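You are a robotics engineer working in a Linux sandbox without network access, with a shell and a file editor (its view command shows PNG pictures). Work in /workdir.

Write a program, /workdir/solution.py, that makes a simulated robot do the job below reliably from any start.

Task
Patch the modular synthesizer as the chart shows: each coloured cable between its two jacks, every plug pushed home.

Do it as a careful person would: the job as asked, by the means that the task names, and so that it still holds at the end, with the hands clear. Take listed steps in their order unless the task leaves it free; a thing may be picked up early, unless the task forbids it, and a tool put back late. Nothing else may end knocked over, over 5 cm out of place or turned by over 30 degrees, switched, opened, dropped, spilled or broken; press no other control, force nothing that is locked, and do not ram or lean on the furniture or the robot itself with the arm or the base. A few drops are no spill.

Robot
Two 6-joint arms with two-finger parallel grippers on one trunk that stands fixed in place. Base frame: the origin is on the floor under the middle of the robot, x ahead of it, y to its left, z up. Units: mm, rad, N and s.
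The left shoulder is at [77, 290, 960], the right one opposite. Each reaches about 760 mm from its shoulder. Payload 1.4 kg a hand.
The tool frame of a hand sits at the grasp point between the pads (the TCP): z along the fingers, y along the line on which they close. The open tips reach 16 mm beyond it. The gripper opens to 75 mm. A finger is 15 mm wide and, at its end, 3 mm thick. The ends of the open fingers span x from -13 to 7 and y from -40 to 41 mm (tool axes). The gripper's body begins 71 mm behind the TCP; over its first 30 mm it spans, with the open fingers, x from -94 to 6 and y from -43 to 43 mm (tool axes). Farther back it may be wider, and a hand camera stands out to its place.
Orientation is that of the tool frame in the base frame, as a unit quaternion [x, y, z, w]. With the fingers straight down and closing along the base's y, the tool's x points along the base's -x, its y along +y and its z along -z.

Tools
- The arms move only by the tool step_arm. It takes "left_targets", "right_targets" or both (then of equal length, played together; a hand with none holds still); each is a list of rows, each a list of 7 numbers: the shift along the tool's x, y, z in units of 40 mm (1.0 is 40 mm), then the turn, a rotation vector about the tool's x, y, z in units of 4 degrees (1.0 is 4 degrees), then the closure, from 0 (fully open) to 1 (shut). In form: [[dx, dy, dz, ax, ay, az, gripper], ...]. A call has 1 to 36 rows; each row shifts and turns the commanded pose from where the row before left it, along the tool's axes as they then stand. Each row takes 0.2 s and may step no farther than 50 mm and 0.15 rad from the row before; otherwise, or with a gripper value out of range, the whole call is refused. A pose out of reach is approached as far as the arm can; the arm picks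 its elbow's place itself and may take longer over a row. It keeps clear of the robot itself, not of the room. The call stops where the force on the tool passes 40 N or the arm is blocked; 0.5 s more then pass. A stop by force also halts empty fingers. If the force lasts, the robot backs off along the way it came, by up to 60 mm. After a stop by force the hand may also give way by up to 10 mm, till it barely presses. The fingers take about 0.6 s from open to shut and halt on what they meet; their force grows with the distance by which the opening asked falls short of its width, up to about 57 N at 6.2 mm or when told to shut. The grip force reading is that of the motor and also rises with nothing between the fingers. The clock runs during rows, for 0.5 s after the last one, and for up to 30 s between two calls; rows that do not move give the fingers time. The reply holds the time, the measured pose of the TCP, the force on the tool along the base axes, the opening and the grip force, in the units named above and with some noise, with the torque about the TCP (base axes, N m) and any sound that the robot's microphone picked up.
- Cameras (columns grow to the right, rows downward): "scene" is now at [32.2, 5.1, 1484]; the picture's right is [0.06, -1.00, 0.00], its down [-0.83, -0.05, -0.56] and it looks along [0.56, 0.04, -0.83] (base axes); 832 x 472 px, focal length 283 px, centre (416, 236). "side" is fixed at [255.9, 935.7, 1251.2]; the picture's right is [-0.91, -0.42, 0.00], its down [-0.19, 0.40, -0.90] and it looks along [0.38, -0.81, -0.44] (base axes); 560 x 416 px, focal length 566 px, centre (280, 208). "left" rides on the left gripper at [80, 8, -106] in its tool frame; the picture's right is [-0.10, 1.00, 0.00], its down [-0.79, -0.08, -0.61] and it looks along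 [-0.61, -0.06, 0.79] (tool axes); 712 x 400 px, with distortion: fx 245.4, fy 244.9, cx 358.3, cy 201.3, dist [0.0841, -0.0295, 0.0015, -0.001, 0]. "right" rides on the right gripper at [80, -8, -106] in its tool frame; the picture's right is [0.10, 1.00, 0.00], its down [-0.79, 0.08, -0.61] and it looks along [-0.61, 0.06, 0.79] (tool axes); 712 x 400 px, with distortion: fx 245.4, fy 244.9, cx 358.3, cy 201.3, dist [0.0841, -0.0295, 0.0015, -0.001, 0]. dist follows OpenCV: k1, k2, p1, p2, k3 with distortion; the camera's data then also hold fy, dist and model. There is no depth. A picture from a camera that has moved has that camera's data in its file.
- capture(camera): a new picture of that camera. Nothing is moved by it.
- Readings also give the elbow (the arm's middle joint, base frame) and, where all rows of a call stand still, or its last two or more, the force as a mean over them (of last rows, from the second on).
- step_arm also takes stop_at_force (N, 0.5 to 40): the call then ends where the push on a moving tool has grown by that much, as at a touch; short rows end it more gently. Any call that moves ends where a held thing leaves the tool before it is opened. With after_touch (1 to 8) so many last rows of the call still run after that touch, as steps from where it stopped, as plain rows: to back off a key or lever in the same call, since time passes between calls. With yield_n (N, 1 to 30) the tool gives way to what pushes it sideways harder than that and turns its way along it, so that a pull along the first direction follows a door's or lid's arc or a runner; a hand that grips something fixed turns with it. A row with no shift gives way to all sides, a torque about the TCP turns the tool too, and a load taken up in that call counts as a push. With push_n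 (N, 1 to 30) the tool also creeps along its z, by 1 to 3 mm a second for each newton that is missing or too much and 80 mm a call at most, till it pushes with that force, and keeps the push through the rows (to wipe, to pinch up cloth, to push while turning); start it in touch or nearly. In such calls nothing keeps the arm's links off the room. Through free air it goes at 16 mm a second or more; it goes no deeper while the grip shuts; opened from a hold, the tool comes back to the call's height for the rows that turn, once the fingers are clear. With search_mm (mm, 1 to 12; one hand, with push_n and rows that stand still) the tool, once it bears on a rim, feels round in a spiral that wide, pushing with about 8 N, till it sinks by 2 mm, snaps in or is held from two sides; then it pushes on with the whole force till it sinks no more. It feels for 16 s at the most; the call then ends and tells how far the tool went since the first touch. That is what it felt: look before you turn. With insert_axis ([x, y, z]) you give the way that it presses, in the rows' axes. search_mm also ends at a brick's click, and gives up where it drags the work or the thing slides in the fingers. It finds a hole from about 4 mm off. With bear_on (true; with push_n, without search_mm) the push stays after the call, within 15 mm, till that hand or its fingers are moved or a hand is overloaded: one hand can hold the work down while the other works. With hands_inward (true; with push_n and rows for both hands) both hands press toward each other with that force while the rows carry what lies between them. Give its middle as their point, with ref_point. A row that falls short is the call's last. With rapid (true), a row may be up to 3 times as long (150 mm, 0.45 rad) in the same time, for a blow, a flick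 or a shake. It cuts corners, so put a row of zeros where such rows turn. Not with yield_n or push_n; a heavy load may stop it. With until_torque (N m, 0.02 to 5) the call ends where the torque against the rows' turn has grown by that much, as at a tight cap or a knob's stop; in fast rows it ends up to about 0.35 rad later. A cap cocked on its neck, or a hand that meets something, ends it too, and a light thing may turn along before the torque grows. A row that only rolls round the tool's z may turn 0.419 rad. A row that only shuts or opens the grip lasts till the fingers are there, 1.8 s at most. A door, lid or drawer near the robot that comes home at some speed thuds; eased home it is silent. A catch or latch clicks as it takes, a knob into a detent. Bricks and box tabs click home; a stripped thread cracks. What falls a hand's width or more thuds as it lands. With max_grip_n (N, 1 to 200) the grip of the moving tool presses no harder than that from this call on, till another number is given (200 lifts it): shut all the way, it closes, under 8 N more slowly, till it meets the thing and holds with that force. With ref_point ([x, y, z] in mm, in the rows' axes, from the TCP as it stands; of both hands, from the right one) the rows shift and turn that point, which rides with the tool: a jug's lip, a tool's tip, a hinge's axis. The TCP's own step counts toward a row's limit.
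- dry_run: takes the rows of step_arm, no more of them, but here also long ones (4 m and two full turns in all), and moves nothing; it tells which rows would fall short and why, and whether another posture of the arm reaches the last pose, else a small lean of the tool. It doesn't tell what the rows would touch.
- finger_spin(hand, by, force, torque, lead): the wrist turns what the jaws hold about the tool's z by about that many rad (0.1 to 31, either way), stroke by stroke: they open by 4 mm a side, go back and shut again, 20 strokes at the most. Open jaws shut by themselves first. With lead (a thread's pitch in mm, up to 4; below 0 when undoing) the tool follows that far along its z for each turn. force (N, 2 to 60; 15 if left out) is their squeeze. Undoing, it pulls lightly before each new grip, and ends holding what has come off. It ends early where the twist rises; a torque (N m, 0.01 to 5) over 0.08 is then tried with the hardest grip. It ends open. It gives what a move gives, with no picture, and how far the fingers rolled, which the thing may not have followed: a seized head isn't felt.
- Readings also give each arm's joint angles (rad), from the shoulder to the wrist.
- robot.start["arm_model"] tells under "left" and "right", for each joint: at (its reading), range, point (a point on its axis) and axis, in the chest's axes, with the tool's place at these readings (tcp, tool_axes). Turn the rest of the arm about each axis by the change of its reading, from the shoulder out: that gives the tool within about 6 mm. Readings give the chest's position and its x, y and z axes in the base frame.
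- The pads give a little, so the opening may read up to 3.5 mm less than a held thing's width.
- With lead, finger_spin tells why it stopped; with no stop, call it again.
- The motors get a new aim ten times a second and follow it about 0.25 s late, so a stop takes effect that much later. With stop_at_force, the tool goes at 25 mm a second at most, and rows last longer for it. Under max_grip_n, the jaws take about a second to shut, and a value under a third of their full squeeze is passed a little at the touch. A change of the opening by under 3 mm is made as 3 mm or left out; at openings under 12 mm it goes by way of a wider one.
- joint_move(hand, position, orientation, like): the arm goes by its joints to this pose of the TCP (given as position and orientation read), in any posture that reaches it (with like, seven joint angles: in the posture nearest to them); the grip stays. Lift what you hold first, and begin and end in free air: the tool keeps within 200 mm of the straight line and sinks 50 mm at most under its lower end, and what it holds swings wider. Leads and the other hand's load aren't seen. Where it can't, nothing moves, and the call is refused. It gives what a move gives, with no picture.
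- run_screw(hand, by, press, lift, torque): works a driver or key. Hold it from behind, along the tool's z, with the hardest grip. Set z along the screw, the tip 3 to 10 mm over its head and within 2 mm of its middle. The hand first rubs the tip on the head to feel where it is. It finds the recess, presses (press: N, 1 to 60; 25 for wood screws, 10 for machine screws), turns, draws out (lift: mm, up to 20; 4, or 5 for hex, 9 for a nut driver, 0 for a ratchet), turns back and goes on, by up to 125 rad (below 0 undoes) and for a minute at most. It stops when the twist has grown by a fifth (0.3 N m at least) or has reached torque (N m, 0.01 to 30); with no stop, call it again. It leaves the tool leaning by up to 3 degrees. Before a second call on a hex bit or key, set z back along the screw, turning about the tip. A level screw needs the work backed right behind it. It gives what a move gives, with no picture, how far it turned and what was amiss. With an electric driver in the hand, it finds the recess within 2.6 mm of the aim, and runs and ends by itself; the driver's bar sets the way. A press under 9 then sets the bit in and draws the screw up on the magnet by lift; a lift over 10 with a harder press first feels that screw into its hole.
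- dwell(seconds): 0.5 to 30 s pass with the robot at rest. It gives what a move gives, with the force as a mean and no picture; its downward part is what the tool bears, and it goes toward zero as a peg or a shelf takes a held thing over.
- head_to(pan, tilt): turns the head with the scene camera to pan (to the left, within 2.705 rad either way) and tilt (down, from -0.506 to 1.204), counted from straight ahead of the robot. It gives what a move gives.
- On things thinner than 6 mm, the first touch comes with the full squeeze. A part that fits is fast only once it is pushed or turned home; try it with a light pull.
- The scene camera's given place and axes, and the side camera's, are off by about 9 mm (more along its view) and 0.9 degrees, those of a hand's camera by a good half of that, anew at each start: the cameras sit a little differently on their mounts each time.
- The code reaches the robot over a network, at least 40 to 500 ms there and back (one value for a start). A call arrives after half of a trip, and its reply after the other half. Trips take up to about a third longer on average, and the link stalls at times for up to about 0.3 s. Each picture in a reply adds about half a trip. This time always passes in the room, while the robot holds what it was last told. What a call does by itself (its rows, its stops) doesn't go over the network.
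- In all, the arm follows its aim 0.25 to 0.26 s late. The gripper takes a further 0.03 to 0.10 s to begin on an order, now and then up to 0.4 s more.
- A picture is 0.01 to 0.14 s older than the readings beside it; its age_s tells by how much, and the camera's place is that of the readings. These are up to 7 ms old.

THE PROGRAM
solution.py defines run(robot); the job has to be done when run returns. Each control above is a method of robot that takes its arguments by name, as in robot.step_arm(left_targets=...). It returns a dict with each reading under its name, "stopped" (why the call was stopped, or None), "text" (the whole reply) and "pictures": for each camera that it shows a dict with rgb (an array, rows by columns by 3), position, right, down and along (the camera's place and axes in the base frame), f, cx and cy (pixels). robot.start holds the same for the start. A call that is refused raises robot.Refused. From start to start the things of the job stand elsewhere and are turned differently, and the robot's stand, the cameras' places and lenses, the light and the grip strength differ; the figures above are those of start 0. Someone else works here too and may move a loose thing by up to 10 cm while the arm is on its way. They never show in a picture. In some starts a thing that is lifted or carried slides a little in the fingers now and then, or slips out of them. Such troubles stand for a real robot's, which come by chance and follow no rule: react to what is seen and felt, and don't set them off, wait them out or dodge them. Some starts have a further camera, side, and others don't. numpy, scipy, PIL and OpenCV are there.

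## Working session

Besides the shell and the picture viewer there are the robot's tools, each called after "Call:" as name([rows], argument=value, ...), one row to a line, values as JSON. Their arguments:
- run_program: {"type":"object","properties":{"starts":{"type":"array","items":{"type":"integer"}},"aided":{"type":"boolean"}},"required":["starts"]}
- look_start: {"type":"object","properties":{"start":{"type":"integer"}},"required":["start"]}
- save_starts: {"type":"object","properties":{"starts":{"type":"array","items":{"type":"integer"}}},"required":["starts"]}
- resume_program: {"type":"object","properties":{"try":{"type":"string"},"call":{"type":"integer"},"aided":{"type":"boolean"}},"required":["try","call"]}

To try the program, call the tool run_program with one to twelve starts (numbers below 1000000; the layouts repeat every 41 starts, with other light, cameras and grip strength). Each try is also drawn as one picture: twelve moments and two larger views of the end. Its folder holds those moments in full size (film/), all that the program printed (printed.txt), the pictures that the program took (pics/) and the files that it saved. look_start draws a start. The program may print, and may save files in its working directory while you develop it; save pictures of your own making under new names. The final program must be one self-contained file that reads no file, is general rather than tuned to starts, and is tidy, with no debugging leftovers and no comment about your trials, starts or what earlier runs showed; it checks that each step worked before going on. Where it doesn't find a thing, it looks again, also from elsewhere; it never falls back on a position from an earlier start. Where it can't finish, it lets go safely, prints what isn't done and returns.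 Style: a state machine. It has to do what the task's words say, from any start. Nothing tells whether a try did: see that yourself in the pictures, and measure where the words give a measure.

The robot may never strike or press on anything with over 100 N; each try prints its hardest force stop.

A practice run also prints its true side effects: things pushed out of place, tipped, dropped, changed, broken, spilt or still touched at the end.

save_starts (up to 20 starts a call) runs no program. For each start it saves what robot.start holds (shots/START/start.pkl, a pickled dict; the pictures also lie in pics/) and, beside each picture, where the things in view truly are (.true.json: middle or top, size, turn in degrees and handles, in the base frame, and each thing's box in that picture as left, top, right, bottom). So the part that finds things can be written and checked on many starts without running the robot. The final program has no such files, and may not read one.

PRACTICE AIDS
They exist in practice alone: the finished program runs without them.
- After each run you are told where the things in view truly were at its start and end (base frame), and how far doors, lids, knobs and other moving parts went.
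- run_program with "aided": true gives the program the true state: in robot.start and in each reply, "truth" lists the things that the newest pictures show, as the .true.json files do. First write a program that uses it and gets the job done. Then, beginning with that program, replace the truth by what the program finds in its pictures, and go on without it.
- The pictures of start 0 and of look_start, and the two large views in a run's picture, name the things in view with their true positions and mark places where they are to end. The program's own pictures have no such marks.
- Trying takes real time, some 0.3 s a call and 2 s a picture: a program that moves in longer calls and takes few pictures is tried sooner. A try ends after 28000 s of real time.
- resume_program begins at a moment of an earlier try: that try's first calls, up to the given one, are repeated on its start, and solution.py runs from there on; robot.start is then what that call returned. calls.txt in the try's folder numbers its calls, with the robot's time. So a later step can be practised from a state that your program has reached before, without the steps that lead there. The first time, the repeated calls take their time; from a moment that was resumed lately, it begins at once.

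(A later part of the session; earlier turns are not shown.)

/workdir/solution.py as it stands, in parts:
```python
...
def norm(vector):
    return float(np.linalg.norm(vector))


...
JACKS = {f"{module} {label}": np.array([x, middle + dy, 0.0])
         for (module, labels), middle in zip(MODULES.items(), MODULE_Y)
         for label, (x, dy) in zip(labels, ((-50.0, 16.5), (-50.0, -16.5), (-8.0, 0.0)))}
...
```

Call:
run_program(starts=[40,343625,441943,327182,263555,158681,396815,643930,753652,825448])

```text
start 40: the program ran to its end; ended at 886 s after 496 calls; force stops 0; side effects: none; picture: runs/056_start40/film.png
truly, at the start (base frame, mm): yellow synth cable middle [617.0, -38.0, 751.0]; yellow mini plug middle [506.0, -18.0, 754.0], turned -91.0 degrees; yellow mini plug middle [506.0, -54.0, 754.0], turned -91.0 degrees; red synth cable middle [615.0, -108.0, 751.0]; red mini plug middle [505.0, -88.0, 754.0], turned -91.0 degrees; red mini plug middle [504.0, -124.0, 754.0], turned -91.0 degrees; blue synth cable middle [613.0, -248.0, 751.0]; blue mini plug middle [502.0, -228.0, 754.0], turned -91.0 degrees; blue mini plug middle [501.0, -264.0, 754.0], turned -91.0 degrees; green synth cable middle [618.0, 32.0, 751.0]; green mini plug middle [508.0, 52.0, 754.0], turned -91.0 degrees; green mini plug middle [507.0, 16.0, 754.0], turned -91.0 degrees; purple synth cable middle [614.0, -178.0, 751.0]; purple mini plug middle [503.0, -158.0, 754.0], turned -91.0 degrees; purple mini plug middle [503.0, -194.0, 754.0], turned -91.0 degrees; modular gain knob middle [515.0, 164.0, 796.0], turned to 218.0 degrees (shut 0.0, open 270.0)
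truly, at the end (base frame, mm): yellow synth cable middle [570.0, 418.0, 835.0]; yellow mini plug middle [495.0, 394.0, 799.0], turned -9.0 degrees; yellow mini plug middle [514.0, 457.0, 799.0], turned 54.0 degrees; red synth cable middle [549.0, 347.0, 824.0]; red mini plug middle [476.0, 331.0, 799.0], turned -5.0 degrees; red mini plug middle [485.0, 362.0, 799.0], turned 52.0 degrees; blue synth cable middle [510.0, 248.0, 828.0]; blue mini plug middle [437.0, 204.0, 799.0], turned -9.0 degrees; blue mini plug middle [466.0, 299.0, 799.0], turned 50.0 degrees; green synth cable middle [543.0, 342.0, 816.0]; green mini plug middle [456.0, 267.0, 799.0], turned -24.0 degrees; green mini plug middle [549.0, 429.0, 799.0], turned 43.0 degrees; purple synth cable middle [525.0, 224.0, 821.0]; purple mini plug middle [473.0, 176.0, 799.0], turned -17.0 degrees; purple mini plug middle [447.0, 236.0, 799.0], turned 45.0 degrees; modular synthesizer middle [519.0, 300.0, 765.0], turned -107.0 degrees
truly, parts that move: modular gain knob turns from 0 (shut) to 270 (open) degrees: 218 at the start, 218 to 218 on the way, 218 at the end; modular cutoff knob turns from 0 (shut) to 270 (open) degrees: 144 at the start, 144 to 144 on the way, 144 at the end; modular tempo knob turns from 0 (shut) to 270 (open) degrees: 70 at the start, 70 to 70 on the way, 70 at the end; modular tune knob turns from 0 (shut) to 270 (open) degrees: 107 at the start, 107 to 107 on the way, 107 at the end; modular decay knob turns from 0 (shut) to 270 (open) degrees: 181 at the start, 181 to 181 on the way, 181 at the end
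The patch is complete.

start 343625: the program ran to its end; ended at 760 s after 530 calls; force stops 0; side effects: none; picture: runs/056_start343625/film.png
truly, at the start (base frame, mm): yellow synth cable middle [539.0, 50.0, 751.0]; yellow mini plug middle [427.0, 66.0, 754.0], turned -89.0 degrees; yellow mini plug middle [428.0, 30.0, 754.0], turned -89.0 degrees; red synth cable middle [540.0, -20.0, 751.0]; red mini plug middle [429.0, -4.0, 754.0], turned -89.0 degrees; red mini plug middle [429.0, -40.0, 754.0], turned -89.0 degrees; blue synth cable middle [542.0, -160.0, 751.0]; blue mini plug middle [431.0, -144.0, 754.0], turned -89.0 degrees; blue mini plug middle [432.0, -180.0, 754.0], turned -89.0 degrees; green synth cable middle [538.0, 120.0, 751.0]; green mini plug middle [426.0, 136.0, 754.0], turned -89.0 degrees; green mini plug middle [427.0, 100.0, 754.0], turned -89.0 degrees; purple synth cable middle [541.0, -90.0, 751.0]; purple mini plug middle [430.0, -74.0, 754.0], turned -89.0 degrees; purple mini plug middle [430.0, -110.0, 754.0], turned -89.0 degrees; modular gain knob middle [494.0, 225.0, 796.0], turned to 218.0 degrees (shut 0.0, open 270.0)
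truly, at the end (base frame, mm): yellow synth cable middle [523.0, 481.0, 837.0]; yellow mini plug middle [450.0, 452.0, 799.0], turned -13.0 degrees; yellow mini plug middle [462.0, 517.0, 799.0], turned 50.0 degrees; red synth cable middle [509.0, 411.0, 824.0]; red mini plug middle [438.0, 387.0, 799.0], turned -39.0 degrees; red mini plug middle [444.0, 420.0, 799.0], turned 52.0 degrees; blue synth cable middle [481.0, 308.0, 828.0]; blue mini plug middle [413.0, 257.0, 799.0], turned -15.0 degrees; blue mini plug middle [431.0, 355.0, 799.0], turned 54.0 degrees; green synth cable middle [504.0, 403.0, 817.0]; green mini plug middle [425.0, 322.0, 799.0], turned -16.0 degrees; green mini plug middle [500.0, 493.0, 799.0], turned 30.0 degrees; purple synth cable middle [498.0, 284.0, 820.0]; purple mini plug middle [451.0, 233.0, 799.0], turned -11.0 degrees; purple mini plug middle [419.0, 290.0, 799.0], turned 56.0 degrees; modular synthesizer middle [484.0, 362.0, 765.0], turned -101.0 degrees
truly, parts that move: modular gain knob turns from 0 (shut) to 270 (open) degrees: 218 at the start, 218 to 218 on the way, 218 at the end; modular cutoff knob turns from 0 (shut) to 270 (open) degrees: 144 at the start, 144 to 144 on the way, 144 at the end; modular decay knob turns from 0 (shut) to 270 (open) degrees: 181 at the start, 181 to 181 on the way, 181 at the end; modular tune knob turns from 0 (shut) to 270 (open) degrees: 107 at the start, 107 to 107 on the way, 107 at the end; modular tempo knob turns from 0 (shut) to 270 (open) degrees: 70 at the start, 70 to 70 on the way, 70 at the end
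The patch is complete.

start 441943: the program ran to its end; ended at 756 s after 513 calls; force stops 0; side effects: none; picture: runs/056_start441943/film.png
truly, at the start (base frame, mm): yellow synth cable middle [539.0, 50.0, 751.0]; yellow mini plug middle [427.0, 66.0, 754.0], turned -89.0 degrees; yellow mini plug middle [428.0, 30.0, 754.0], turned -89.0 degrees; red synth cable middle [540.0, -20.0, 751.0]; red mini plug middle [429.0, -4.0, 754.0], turned -89.0 degrees; red mini plug middle [429.0, -40.0, 754.0], turned -89.0 degrees; blue synth cable middle [542.0, -160.0, 751.0]; blue mini plug middle [431.0, -144.0, 754.0], turned -89.0 degrees; blue mini plug middle [432.0, -180.0, 754.0], turned -89.0 degrees; green synth cable middle [538.0, 120.0, 751.0]; green mini plug middle [426.0, 136.0, 754.0], turned -89.0 degrees; green mini plug middle [427.0, 100.0, 754.0], turned -89.0 degrees; purple synth cable middle [541.0, -90.0, 751.0]; purple mini plug middle [430.0, -74.0, 754.0], turned -89.0 degrees; purple mini plug middle [430.0, -110.0, 754.0], turned -89.0 degrees; modular gain knob middle [494.0, 225.0, 796.0], turned to 218.0 degrees (shut 0.0, open 270.0)
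truly, at the end (base frame, mm): yellow synth cable middle [523.0, 482.0, 836.0]; yellow mini plug middle [450.0, 452.0, 799.0], turned -10.0 degrees; yellow mini plug middle [462.0, 517.0, 799.0], turned 78.0 degrees; red synth cable middle [509.0, 412.0, 824.0]; red mini plug middle [438.0, 387.0, 799.0], turned -4.0 degrees; red mini plug middle [444.0, 420.0, 799.0], turned 55.0 degrees; blue synth cable middle [482.0, 307.0, 827.0]; blue mini plug middle [413.0, 258.0, 799.0], turned -16.0 degrees; blue mini plug middle [432.0, 355.0, 799.0], turned 56.0 degrees; green synth cable middle [503.0, 402.0, 816.0]; green mini plug middle [425.0, 322.0, 799.0], turned -37.0 degrees; green mini plug middle [501.0, 493.0, 799.0], turned 30.0 degrees; purple synth cable middle [498.0, 283.0, 819.0]; purple mini plug middle [451.0, 233.0, 799.0], turned -10.0 degrees; purple mini plug middle [419.0, 290.0, 799.0], turned 48.0 degrees; modular synthesizer middle [484.0, 362.0, 765.0], turned -101.0 degrees
truly, parts that move: modular gain knob turns from 0 (shut) to 270 (open) degrees: 218 at the start, 218 to 218 on the way, 218 at the end; modular cutoff knob turns from 0 (shut) to 270 (open) degrees: 144 at the start, 144 to 144 on the way, 144 at the end; modular tempo knob turns from 0 (shut) to 270 (open) degrees: 70 at the start, 70 to 70 on the way, 70 at the end; modular decay knob turns from 0 (shut) to 270 (open) degrees: 181 at the start, 181 to 181 on the way, 181 at the end; modular tune knob turns from 0 (shut) to 270 (open) degrees: 107 at the start, 107 to 107 on the way, 107 at the end
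The patch is complete.

start 327182: the program ran to its end; ended at 821 s after 461 calls; force stops 0; side effects: none; picture: runs/056_start327182/film.png
truly, at the start (base frame, mm): yellow synth cable middle [510.0, 16.0, 751.0]; yellow mini plug middle [399.0, 34.0, 754.0], turned -90.0 degrees; yellow mini plug middle [399.0, -2.0, 754.0], turned -90.0 degrees; red synth cable middle [509.0, -54.0, 751.0]; red mini plug middle [399.0, -36.0, 754.0], turned -90.0 degrees; red mini plug middle [398.0, -72.0, 754.0], turned -90.0 degrees; blue synth cable middle [509.0, -194.0, 751.0]; blue mini plug middle [398.0, -176.0, 754.0], turned -90.0 degrees; blue mini plug middle [398.0, -212.0, 754.0], turned -90.0 degrees; green synth cable middle [510.0, 86.0, 751.0]; green mini plug middle [399.0, 104.0, 754.0], turned -90.0 degrees; green mini plug middle [399.0, 68.0, 754.0], turned -90.0 degrees; purple synth cable middle [509.0, -124.0, 751.0]; purple mini plug middle [398.0, -106.0, 754.0], turned -90.0 degrees; purple mini plug middle [398.0, -142.0, 754.0], turned -90.0 degrees; modular gain knob middle [510.0, 242.0, 796.0], turned to 218.0 degrees (shut 0.0, open 270.0)
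truly, at the end (base frame, mm): yellow synth cable middle [480.0, 499.0, 833.0]; yellow mini plug middle [416.0, 453.0, 799.0], turned -1.0 degrees; yellow mini plug middle [413.0, 519.0, 799.0], turned 57.0 degrees; red synth cable middle [482.0, 424.0, 824.0]; red mini plug middle [418.0, 387.0, 799.0], turned -1.0 degrees; red mini plug middle [417.0, 420.0, 799.0], turned 66.0 degrees; blue synth cable middle [479.0, 319.0, 827.0]; blue mini plug middle [424.0, 255.0, 799.0], turned 2.0 degrees; blue mini plug middle [420.0, 354.0, 799.0], turned 64.0 degrees; green synth cable middle [479.0, 417.0, 815.0]; green mini plug middle [421.0, 321.0, 799.0], turned -3.0 degrees; green mini plug middle [455.0, 504.0, 799.0], turned 61.0 degrees; purple synth cable middle [500.0, 300.0, 820.0]; purple mini plug middle [466.0, 241.0, 799.0], turned -3.0 degrees; purple mini plug middle [423.0, 288.0, 799.0], turned 64.0 degrees; modular tune knob middle [502.0, 440.0, 796.0], turned to 107.0 degrees (shut 0.0, open 270.0)
truly, parts that move: modular gain knob turns from 0 (shut) to 270 (open) degrees: 218 at the start, 218 to 218 on the way, 218 at the end; modular tune knob turns from 0 (shut) to 270 (open) degrees: 107 at the start, 107 to 107 on the way, 107 at the end; modular decay knob turns from 0 (shut) to 270 (open) degrees: 181 at the start, 181 to 181 on the way, 181 at the end; modular tempo knob turns from 0 (shut) to 270 (open) degrees: 70 at the start, 70 to 70 on the way, 70 at the end; modular cutoff knob turns from 0 (shut) to 270 (open) degrees: 144 at the start, 144 to 144 on the way, 144 at the end
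The patch is complete.

start 263555: the program ran to its end; ended at 708 s after 485 calls; force stops 0; side effects: none; picture: runs/056_start263555/film.png
truly, at the start (base frame, mm): yellow synth cable middle [489.0, 53.0, 751.0]; yellow mini plug middle [378.0, 69.0, 754.0], turned -89.0 degrees; yellow mini plug middle [378.0, 34.0, 754.0], turned -89.0 degrees; red synth cable middle [490.0, -17.0, 751.0]; red mini plug middle [378.0, -1.0, 754.0], turned -89.0 degrees; red mini plug middle [379.0, -36.0, 754.0], turned -89.0 degrees; blue synth cable middle [491.0, -157.0, 751.0]; blue mini plug middle [380.0, -141.0, 754.0], turned -89.0 degrees; blue mini plug middle [380.0, -176.0, 754.0], turned -89.0 degrees; green synth cable middle [488.0, 123.0, 751.0]; green mini plug middle [377.0, 139.0, 754.0], turned -89.0 degrees; green mini plug middle [377.0, 104.0, 754.0], turned -89.0 degrees; purple synth cable middle [490.0, -87.0, 751.0]; purple mini plug middle [379.0, -71.0, 754.0], turned -89.0 degrees; purple mini plug middle [380.0, -106.0, 754.0], turned -89.0 degrees; modular gain knob middle [547.0, 246.0, 796.0], turned to 218.0 degrees (shut 0.0, open 270.0)
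truly, at the end (base frame, mm): yellow synth cable middle [484.0, 495.0, 834.0]; yellow mini plug middle [427.0, 444.0, 799.0], turned 19.0 degrees; yellow mini plug middle [416.0, 509.0, 799.0], turned 71.0 degrees; red synth cable middle [495.0, 426.0, 824.0]; red mini plug middle [438.0, 379.0, 799.0], turned 18.0 degrees; red mini plug middle [432.0, 411.0, 799.0], turned 78.0 degrees; blue synth cable middle [513.0, 315.0, 834.0]; blue mini plug middle [459.0, 248.0, 799.0], turned 10.0 degrees; blue mini plug middle [443.0, 346.0, 799.0], turned 77.0 degrees; green synth cable middle [493.0, 414.0, 815.0]; green mini plug middle [449.0, 313.0, 799.0], turned 3.0 degrees; green mini plug middle [460.0, 499.0, 799.0], turned 69.0 degrees; purple synth cable middle [523.0, 307.0, 824.0]; purple mini plug middle [504.0, 239.0, 799.0], turned 16.0 degrees; purple mini plug middle [454.0, 281.0, 799.0], turned 86.0 degrees; modular tempo knob middle [504.0, 507.0, 796.0], turned to 70.0 degrees (shut 0.0, open 270.0)
truly, parts that move: modular gain knob turns from 0 (shut) to 270 (open) degrees: 218 at the start, 218 to 218 on the way, 218 at the end; modular tempo knob turns from 0 (shut) to 270 (open) degrees: 70 at the start, 70 to 70 on the way, 70 at the end; modular decay knob turns from 0 (shut) to 270 (open) degrees: 181 at the start, 181 to 181 on the way, 181 at the end; modular cutoff knob turns from 0 (shut) to 270 (open) degrees: 144 at the start, 144 to 144 on the way, 144 at the end; modular tune knob turns from 0 (shut) to 270 (open) degrees: 107 at the start, 107 to 107 on the way, 107 at the end
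The patch is complete.

start 158681: the program ran to its end; ended at 749 s after 502 calls; force stops 0; side effects: none; picture: runs/056_start158681/film.png
truly, at the start (base frame, mm): yellow synth cable middle [520.0, 16.0, 751.0]; yellow mini plug middle [408.0, 28.0, 754.0], turned -87.0 degrees; yellow mini plug middle [410.0, -8.0, 754.0], turned -87.0 degrees; red synth cable middle [523.0, -54.0, 751.0]; red mini plug middle [412.0, -42.0, 754.0], turned -87.0 degrees; red mini plug middle [413.0, -78.0, 754.0], turned -87.0 degrees; blue synth cable middle [530.0, -194.0, 751.0]; blue mini plug middle [418.0, -182.0, 754.0], turned -87.0 degrees; blue mini plug middle [420.0, -217.0, 754.0], turned -87.0 degrees; green synth cable middle [517.0, 85.0, 751.0]; green mini plug middle [405.0, 98.0, 754.0], turned -87.0 degrees; green mini plug middle [407.0, 62.0, 754.0], turned -87.0 degrees; purple synth cable middle [527.0, -124.0, 751.0]; purple mini plug middle [415.0, -112.0, 754.0], turned -87.0 degrees; purple mini plug middle [417.0, -148.0, 754.0], turned -87.0 degrees; cable board middle [496.0, -56.0, 744.0], turned -87.0 degrees
truly, at the end (base frame, mm): yellow synth cable middle [586.0, 462.0, 829.0]; yellow mini plug middle [523.0, 417.0, 799.0], turned 14.0 degrees; yellow mini plug middle [518.0, 482.0, 799.0], turned 66.0 degrees; red synth cable middle [591.0, 392.0, 824.0]; red mini plug middle [529.0, 351.0, 799.0], turned 10.0 degrees; red mini plug middle [526.0, 384.0, 799.0], turned 77.0 degrees; blue synth cable middle [591.0, 286.0, 829.0]; blue mini plug middle [539.0, 219.0, 799.0], turned 10.0 degrees; blue mini plug middle [531.0, 318.0, 799.0], turned 81.0 degrees; green synth cable middle [586.0, 382.0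, 814.0]; green mini plug middle [534.0, 285.0, 799.0], turned -2.0 degrees; green mini plug middle [561.0, 469.0, 799.0], turned 66.0 degrees; purple synth cable middle [613.0, 268.0, 822.0]; purple mini plug middle [582.0, 206.0, 799.0], turned 6.0 degrees; purple mini plug middle [537.0, 252.0, 799.0], turned 91.0 degrees; modular tempo knob middle [605.0, 473.0, 796.0], turned to 70.0 degrees (shut 0.0, open 270.0)
truly, parts that move: modular tempo knob turns from 0 (shut) to 270 (open) degrees: 70 at the start, 70 to 70 on the way, 70 at the end; modular gain knob turns from 0 (shut) to 270 (open) degrees: 218 at the start, 218 to 218 on the way, 218 at the end; modular tune knob turns from 0 (shut) to 270 (open) degrees: 107 at the start, 107 to 107 on the way, 107 at the end; modular cutoff knob turns from 0 (shut) to 270 (open) degrees: 144 at the start, 144 to 144 on the way, 144 at the end; modular decay knob turns from 0 (shut) to 270 (open) degrees: 181 at the start, 181 to 181 on the way, 181 at the end
The patch is complete.

start 396815: the program ran to its end; ended at 800 s after 501 calls; force stops 0; side effects: none; picture: runs/056_start396815/film.png
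truly, at the start (base frame, mm): yellow synth cable middle [584.0, -25.0, 751.0]; yellow mini plug middle [472.0, -16.0, 754.0], turned -85.0 degrees; yellow mini plug middle [475.0, -52.0, 754.0], turned -85.0 degrees; red synth cable middle [589.0, -94.0, 751.0]; red mini plug middle [477.0, -86.0, 754.0], turned -85.0 degrees; red mini plug middle [480.0, -121.0, 754.0], turned -85.0 degrees; blue synth cable middle [601.0, -234.0, 751.0]; blue mini plug middle [489.0, -225.0, 754.0], turned -85.0 degrees; blue mini plug middle [492.0, -261.0, 754.0], turned -85.0 degrees; green synth cable middle [578.0, 45.0, 751.0]; green mini plug middle [466.0, 54.0, 754.0], turned -85.0 degrees; green mini plug middle [469.0, 18.0, 754.0], turned -85.0 degrees; purple synth cable middle [595.0, -164.0, 751.0]; purple mini plug middle [483.0, -155.0, 754.0], turned -85.0 degrees; purple mini plug middle [486.0, -191.0, 754.0], turned -85.0 degrees; modular gain knob middle [588.0, 150.0, 796.0], turned to 218.0 degrees (shut 0.0, open 270.0)
truly, at the end (base frame, mm): yellow synth cable middle [561.0, 404.0, 827.0]; yellow mini plug middle [497.0, 362.0, 799.0], turned -2.0 degrees; yellow mini plug middle [495.0, 428.0, 799.0], turned 62.0 degrees; red synth cable middle [563.0, 333.0, 826.0]; red mini plug middle [499.0, 296.0, 799.0], turned 10.0 degrees; red mini plug middle [498.0, 329.0, 799.0], turned 67.0 degrees; blue synth cable middle [557.0, 228.0, 830.0]; blue mini plug middle [502.0, 164.0, 799.0], turned 7.0 degrees; blue mini plug middle [500.0, 263.0, 799.0], turned 75.0 degrees; green synth cable middle [559.0, 324.0, 815.0]; green mini plug middle [500.0, 230.0, 799.0], turned -9.0 degrees; green mini plug middle [538.0, 412.0, 799.0], turned 63.0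 degrees; purple synth cable middle [578.0, 209.0, 823.0]; purple mini plug middle [544.0, 148.0, 799.0], turned 3.0 degrees; purple mini plug middle [501.0, 197.0, 799.0], turned 72.0 degrees; modular tempo knob middle [582.0, 413.0, 796.0], turned to 70.0 degrees (shut 0.0, open 270.0)
truly, parts that move: modular gain knob turns from 0 (shut) to 270 (open) degrees: 218 at the start, 218 to 218 on the way, 218 at the end; modular tempo knob turns from 0 (shut) to 270 (open) degrees: 70 at the start, 70 to 70 on the way, 70 at the end; modular decay knob turns from 0 (shut) to 270 (open) degrees: 181 at the start, 181 to 181 on the way, 181 at the end; modular tune knob turns from 0 (shut) to 270 (open) degrees: 107 at the start, 107 to 107 on the way, 107 at the end; modular cutoff knob turns from 0 (shut) to 270 (open) degrees: 144 at the start, 144 to 144 on the way, 144 at the end
The patch is complete.

start 643930: the program ran to its end; ended at 703 s after 469 calls; force stops 0; side effects: none; picture: runs/056_start643930/film.png
truly, at the start (base frame, mm): yellow synth cable middle [511.0, -56.0, 751.0]; yellow mini plug middle [399.0, -53.0, 754.0], turned -83.0 degrees; yellow mini plug middle [403.0, -88.0, 754.0], turned -83.0 degrees; red synth cable middle [520.0, -125.0, 751.0]; red mini plug middle [408.0, -122.0, 754.0], turned -83.0 degrees; red mini plug middle [412.0, -158.0, 754.0], turned -83.0 degrees; blue synth cable middle [538.0, -264.0, 751.0]; blue mini plug middle [426.0, -261.0, 754.0], turned -83.0 degrees; blue mini plug middle [431.0, -296.0, 754.0], turned -83.0 degrees; green synth cable middle [502.0, 13.0, 751.0]; green mini plug middle [389.0, 17.0, 754.0], turned -83.0 degrees; green mini plug middle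 [394.0, -19.0, 754.0], turned -83.0 degrees; purple synth cable middle [529.0, -195.0, 751.0]; purple mini plug middle [417.0, -191.0, 754.0], turned -83.0 degrees; purple mini plug middle [422.0, -227.0, 754.0], turned -83.0 degrees; modular gain knob middle [484.0, 147.0, 796.0], turned to 218.0 degrees (shut 0.0, open 270.0)
truly, at the end (base frame, mm): yellow synth cable middle [514.0, 403.0, 829.0]; yellow mini plug middle [440.0, 374.0, 799.0], turned -8.0 degrees; yellow mini plug middle [453.0, 439.0, 799.0], turned 51.0 degrees; red synth cable middle [499.0, 332.0, 825.0]; red mini plug middle [428.0, 309.0, 799.0], turned -5.0 degrees; red mini plug middle [434.0, 342.0, 799.0], turned 60.0 degrees; blue synth cable middle [470.0, 231.0, 828.0]; blue mini plug middle [403.0, 180.0, 799.0], turned 1.0 degrees; blue mini plug middle [422.0, 277.0, 799.0], turned 62.0 degrees; green synth cable middle [493.0, 324.0, 815.0]; green mini plug middle [415.0, 244.0, 799.0], turned -11.0 degrees; green mini plug middle [491.0, 415.0, 799.0], turned 42.0 degrees; purple synth cable middle [487.0, 208.0, 821.0]; purple mini plug middle [441.0, 155.0, 799.0], turned -6.0 degrees; purple mini plug middle [409.0, 212.0, 799.0], turned 64.0 degrees; modular tempo knob middle [534.0, 406.0, 796.0], turned to 70.0 degrees (shut 0.0, open 270.0)
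truly, parts that move: modular gain knob turns from 0 (shut) to 270 (open) degrees: 218 at the start, 218 to 218 on the way, 218 at the end; modular tempo knob turns from 0 (shut) to 270 (open) degrees: 70 at the start, 70 to 70 on the way, 70 at the end; modular cutoff knob turns from 0 (shut) to 270 (open) degrees: 144 at the start, 144 to 144 on the way, 144 at the end; modular tune knob turns from 0 (shut) to 270 (open) degrees: 107 at the start, 107 to 107 on the way, 107 at the end; modular decay knob turns from 0 (shut) to 270 (open) degrees: 181 at the start, 181 to 181 on the way, 181 at the end
The patch is complete.

start 753652: the program ran to its end; ended at 784 s after 522 calls; force stops 0; side effects: none; picture: runs/056_start753652/film.png
truly, at the start (base frame, mm): yellow synth cable middle [474.0, 38.0, 751.0]; yellow mini plug middle [362.0, 34.0, 754.0], turned -79.0 degrees; yellow mini plug middle [368.0, -1.0, 754.0], turned -79.0 degrees; red synth cable middle [487.0, -31.0, 751.0]; red mini plug middle [375.0, -34.0, 754.0], turned -79.0 degrees; red mini plug middle [382.0, -70.0, 754.0], turned -79.0 degrees; blue synth cable middle [514.0, -169.0, 751.0]; blue mini plug middle [401.0, -172.0, 754.0], turned -79.0 degrees; blue mini plug middle [408.0, -207.0, 754.0], turned -79.0 degrees; green synth cable middle [461.0, 106.0, 751.0]; green mini plug middle [349.0, 103.0, 754.0], turned -79.0 degrees; green mini plug middle [355.0, 68.0, 754.0], turned -79.0 degrees; purple synth cable middle [500.0, -100.0, 751.0]; purple mini plug middle [388.0, -103.0, 754.0], turned -79.0 degrees; purple mini plug middle [395.0, -138.0, 754.0], turned -79.0 degrees; modular gain knob middle [525.0, 230.0, 796.0], turned to 218.0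 degrees (shut 0.0, open 270.0)
truly, at the end (base frame, mm): yellow synth cable middle [551.0, 486.0, 829.0]; yellow mini plug middle [481.0, 456.0, 799.0], turned -5.0 degrees; yellow mini plug middle [493.0, 521.0, 799.0], turned 52.0 degrees; red synth cable middle [538.0, 415.0, 824.0]; red mini plug middle [468.0, 392.0, 799.0], turned -11.0 degrees; red mini plug middle [474.0, 424.0, 799.0], turned 54.0 degrees; blue synth cable middle [511.0, 313.0, 830.0]; blue mini plug middle [444.0, 262.0, 799.0], turned -6.0 degrees; blue mini plug middle [462.0, 359.0, 799.0], turned 61.0 degrees; green synth cable middle [533.0, 406.0, 815.0]; green mini plug middle [456.0, 327.0, 799.0], turned -10.0 degrees; green mini plug middle [531.0, 497.0, 799.0], turned 57.0 degrees; purple synth cable middle [527.0, 289.0, 822.0]; purple mini plug middle [482.0, 238.0, 799.0], turned -8.0 degrees; purple mini plug middle [450.0, 294.0, 799.0], turned 63.0 degrees; modular synthesizer middle [514.0, 366.0, 765.0], turned -101.0 degrees
truly, parts that move: modular gain knob turns from 0 (shut) to 270 (open) degrees: 218 at the start, 218 to 218 on the way, 218 at the end; modular cutoff knob turns from 0 (shut) to 270 (open) degrees: 144 at the start, 144 to 144 on the way, 144 at the end; modular tune knob turns from 0 (shut) to 270 (open) degrees: 107 at the start, 107 to 107 on the way, 107 at the end; modular decay knob turns from 0 (shut) to 270 (open) degrees: 181 at the start, 181 to 181 on the way, 181 at the end; modular tempo knob turns from 0 (shut) to 270 (open) degrees: 70 at the start, 70 to 70 on the way, 70 at the end
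The patch is complete.

start 825448: the program ran to its end; ended at 749 s after 465 calls; force stops 0; side effects: none; picture: runs/056_start825448/film.png
truly, at the start (base frame, mm): yellow synth cable middle [517.0, -7.0, 751.0]; yellow mini plug middle [404.0, -5.0, 754.0], turned -82.0 degrees; yellow mini plug middle [409.0, -41.0, 754.0], turned -82.0 degrees; red synth cable middle [527.0, -77.0, 751.0]; red mini plug middle [414.0, -75.0, 754.0], turned -82.0 degrees; red mini plug middle [419.0, -110.0, 754.0], turned -82.0 degrees; blue synth cable middle [547.0, -215.0, 751.0]; blue mini plug middle [434.0, -213.0, 754.0], turned -82.0 degrees; blue mini plug middle [439.0, -249.0, 754.0], turned -82.0 degrees; green synth cable middle [507.0, 62.0, 751.0]; green mini plug middle [394.0, 64.0, 754.0], turned -82.0 degrees; green mini plug middle [399.0, 28.0, 754.0], turned -82.0 degrees; purple synth cable middle [537.0, -146.0, 751.0]; purple mini plug middle [424.0, -144.0, 754.0], turned -82.0 degrees; purple mini plug middle [429.0, -180.0, 754.0], turned -82.0 degrees; modular gain knob middle [520.0, 199.0, 796.0], turned to 218.0 degrees (shut 0.0, open 270.0)
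truly, at the end (base frame, mm): yellow synth cable middle [463.0, 449.0, 831.0]; yellow mini plug middle [404.0, 399.0, 799.0], turned 12.0 degrees; yellow mini plug middle [395.0, 464.0, 799.0], turned 78.0 degrees; red synth cable middle [473.0, 379.0, 825.0]; red mini plug middle [414.0, 333.0, 799.0], turned 9.0 degrees; red mini plug middle [409.0, 366.0, 799.0], turned 76.0 degrees; blue synth cable middle [481.0, 272.0, 827.0]; blue mini plug middle [433.0, 203.0, 799.0], turned 14.0 degrees; blue mini plug middle [419.0, 300.0, 799.0], turned 83.0 degrees; green synth cable middle [471.0, 368.0, 815.0]; green mini plug middle [423.0, 268.0, 799.0], turned 2.0 degrees; green mini plug middle [439.0, 453.0, 799.0], turned 72.0 degrees; purple synth cable middle [504.0, 255.0, 820.0]; purple mini plug middle [477.0, 192.0, 799.0], turned 20.0 degrees; purple mini plug middle [428.0, 235.0, 799.0], turned 81.0 degrees; modular tempo knob middle [482.0, 460.0, 796.0], turned to 70.0 degrees (shut 0.0, open 270.0)
truly, parts that move: modular gain knob turns from 0 (shut) to 270 (open) degrees: 218 at the start, 218 to 218 on the way, 218 at the end; modular tempo knob turns from 0 (shut) to 270 (open) degrees: 70 at the start, 70 to 70 on the way, 70 at the end; modular tune knob turns from 0 (shut) to 270 (open) degrees: 107 at the start, 107 to 107 on the way, 107 at the end; modular cutoff knob turns from 0 (shut) to 270 (open) degrees: 144 at the start, 144 to 144 on the way, 144 at the end; modular decay knob turns from 0 (shut) to 270 (open) degrees: 181 at the start, 181 to 181 on the way, 181 at the end
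The patch is complete.
```

```bash
cd /workdir; for f in runs/056_*/printed.txt; do echo "$f: $(tr '\n' '|' < $f)"; done; cmp solution.py runs/056_start40/solution.py && echo "file unchanged"; python3 - <<'EOF'
import numpy as np, itertools, importlib.util
sp=importlib.util.spec_from_file_location('s','solution.py'); s=importlib.util.module_from_spec(sp); sp.loader.exec_module(s)
names=list(s.JACKS); J=np.array([s.JACKS[n][:2] for n in names])
cols=['yellow','red','blue','green','purple']
T={40:[495,394,514,457,476,331,485,362,437,204,466,299,456,267,549,429,473,176,447,236],
343625:[450,452,462,517,438,387,444,420,413,257,431,355,425,322,500,493,451,233,419,290],
441943:[450,452,462,517,438,387,444,420,413,258,432,355,425,322,501,493,451,233,419,290],
327182:[416,453,413,519,418,387,417,420,424,255,420,354,421,321,455,504,466,241,423,288],
263555:[427,444,416,509,438,379,432,411,459,248,443,346,449,313,460,499,504,239,454,281],
158681:[523,417,518,482,529,351,526,384,539,219,531,318,534,285,561,469,582,206,537,252],
396815:[497,362,495,428,499,296,498,329,502,164,500,263,500,230,538,412,544,148,501,197],
643930:[440,374,453,439,428,309,434,342,403,180,422,277,415,244,491,415,441,155,409,212],
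753652:[481,456,493,521,468,392,474,424,444,262,462,359,456,327,531,497,482,238,450,294],
825448:[404,399,395,464,414,333,409,366,433,203,419,300,423,268,439,453,477,192,428,235]}
res=set()
for k,v in T.items():
    P=np.array(v,float).reshape(-1,2); best=None
    for a in np.radians(np.arange(-40,40,0.25)):
        Q=P@np.array([[np.cos(a),-np.sin(a)],[np.sin(a),np.cos(a)]])
        for j in J:
            d=np.linalg.norm((Q-Q[2]+j)[:,None]-J,axis=2); e=d.min(1).max()
            if best is None or e<best[0]: best=(e,d.argmin(1))
    r=tuple((c,tuple(sorted(names[i] for i in best[1][2*n:2*n+2]))) for n,c in enumerate(cols)); res.add(r); print(k, round(best[0],1), end='; ')
print(); print(len(res)); [print(x) for x in list(res)[0]]
EOF
ls runs/056_start40/pics | tail -4; ls runs/056_start40/pics | head -3
```

```text
runs/056_start158681/printed.txt: The patch is complete.|
runs/056_start263555/printed.txt: The patch is complete.|
runs/056_start327182/printed.txt: The patch is complete.|
runs/056_start343625/printed.txt: The patch is complete.|
runs/056_start396815/printed.txt: The patch is complete.|
runs/056_start40/printed.txt: The patch is complete.|
runs/056_start441943/printed.txt: The patch is complete.|
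runs/056_start643930/printed.txt: The patch is complete.|
runs/056_start753652/printed.txt: The patch is complete.|
runs/056_start825448/printed.txt: The patch is complete.|
file unchanged
40 1.1; 343625 0.9; 441943 0.8; 327182 0.9; 263555 1.1; 158681 0.9; 396815 1.1; 643930 0.7; 753652 1.1; 825448 0.8; 
1
('yellow', ('OSCILLATOR PITCH', 'STEPS PITCH'))
('red', ('FILTER INPUT', 'OSCILLATOR RAMP'))
('blue', ('FILTER OUTPUT', 'VOLUME INPUT'))
('green', ('ENVELOPE GATE', 'STEPS CLOCK'))
('purple', ('ENVELOPE OUTPUT', 'VOLUME LEVEL'))
543_left.json
543_left.png
545_left.json
545_left.png
000_left.json
000_left.png
000_right.json
```

View /workdir/runs/056_start40/film.png

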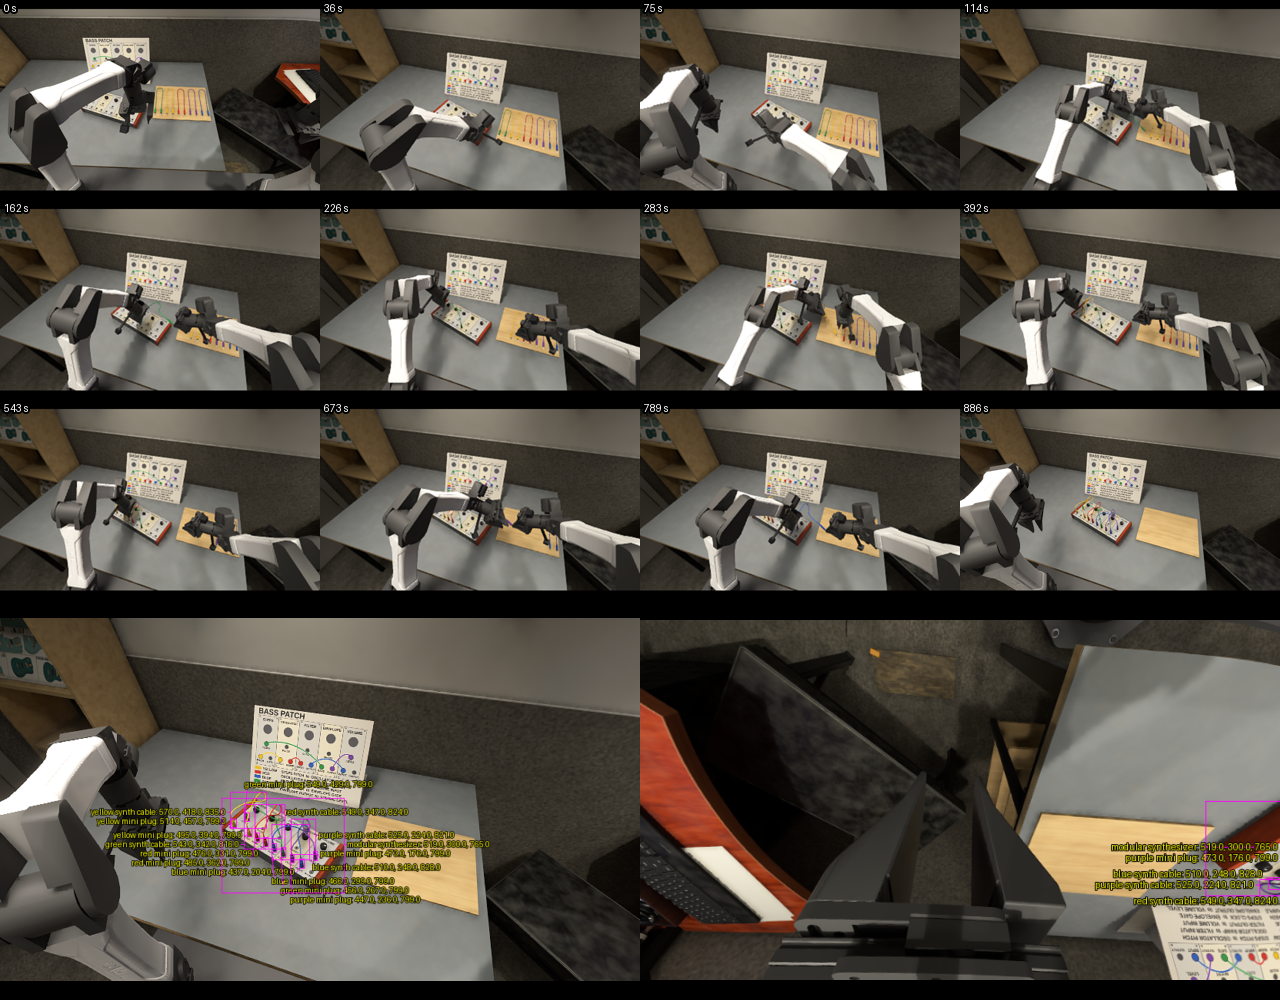

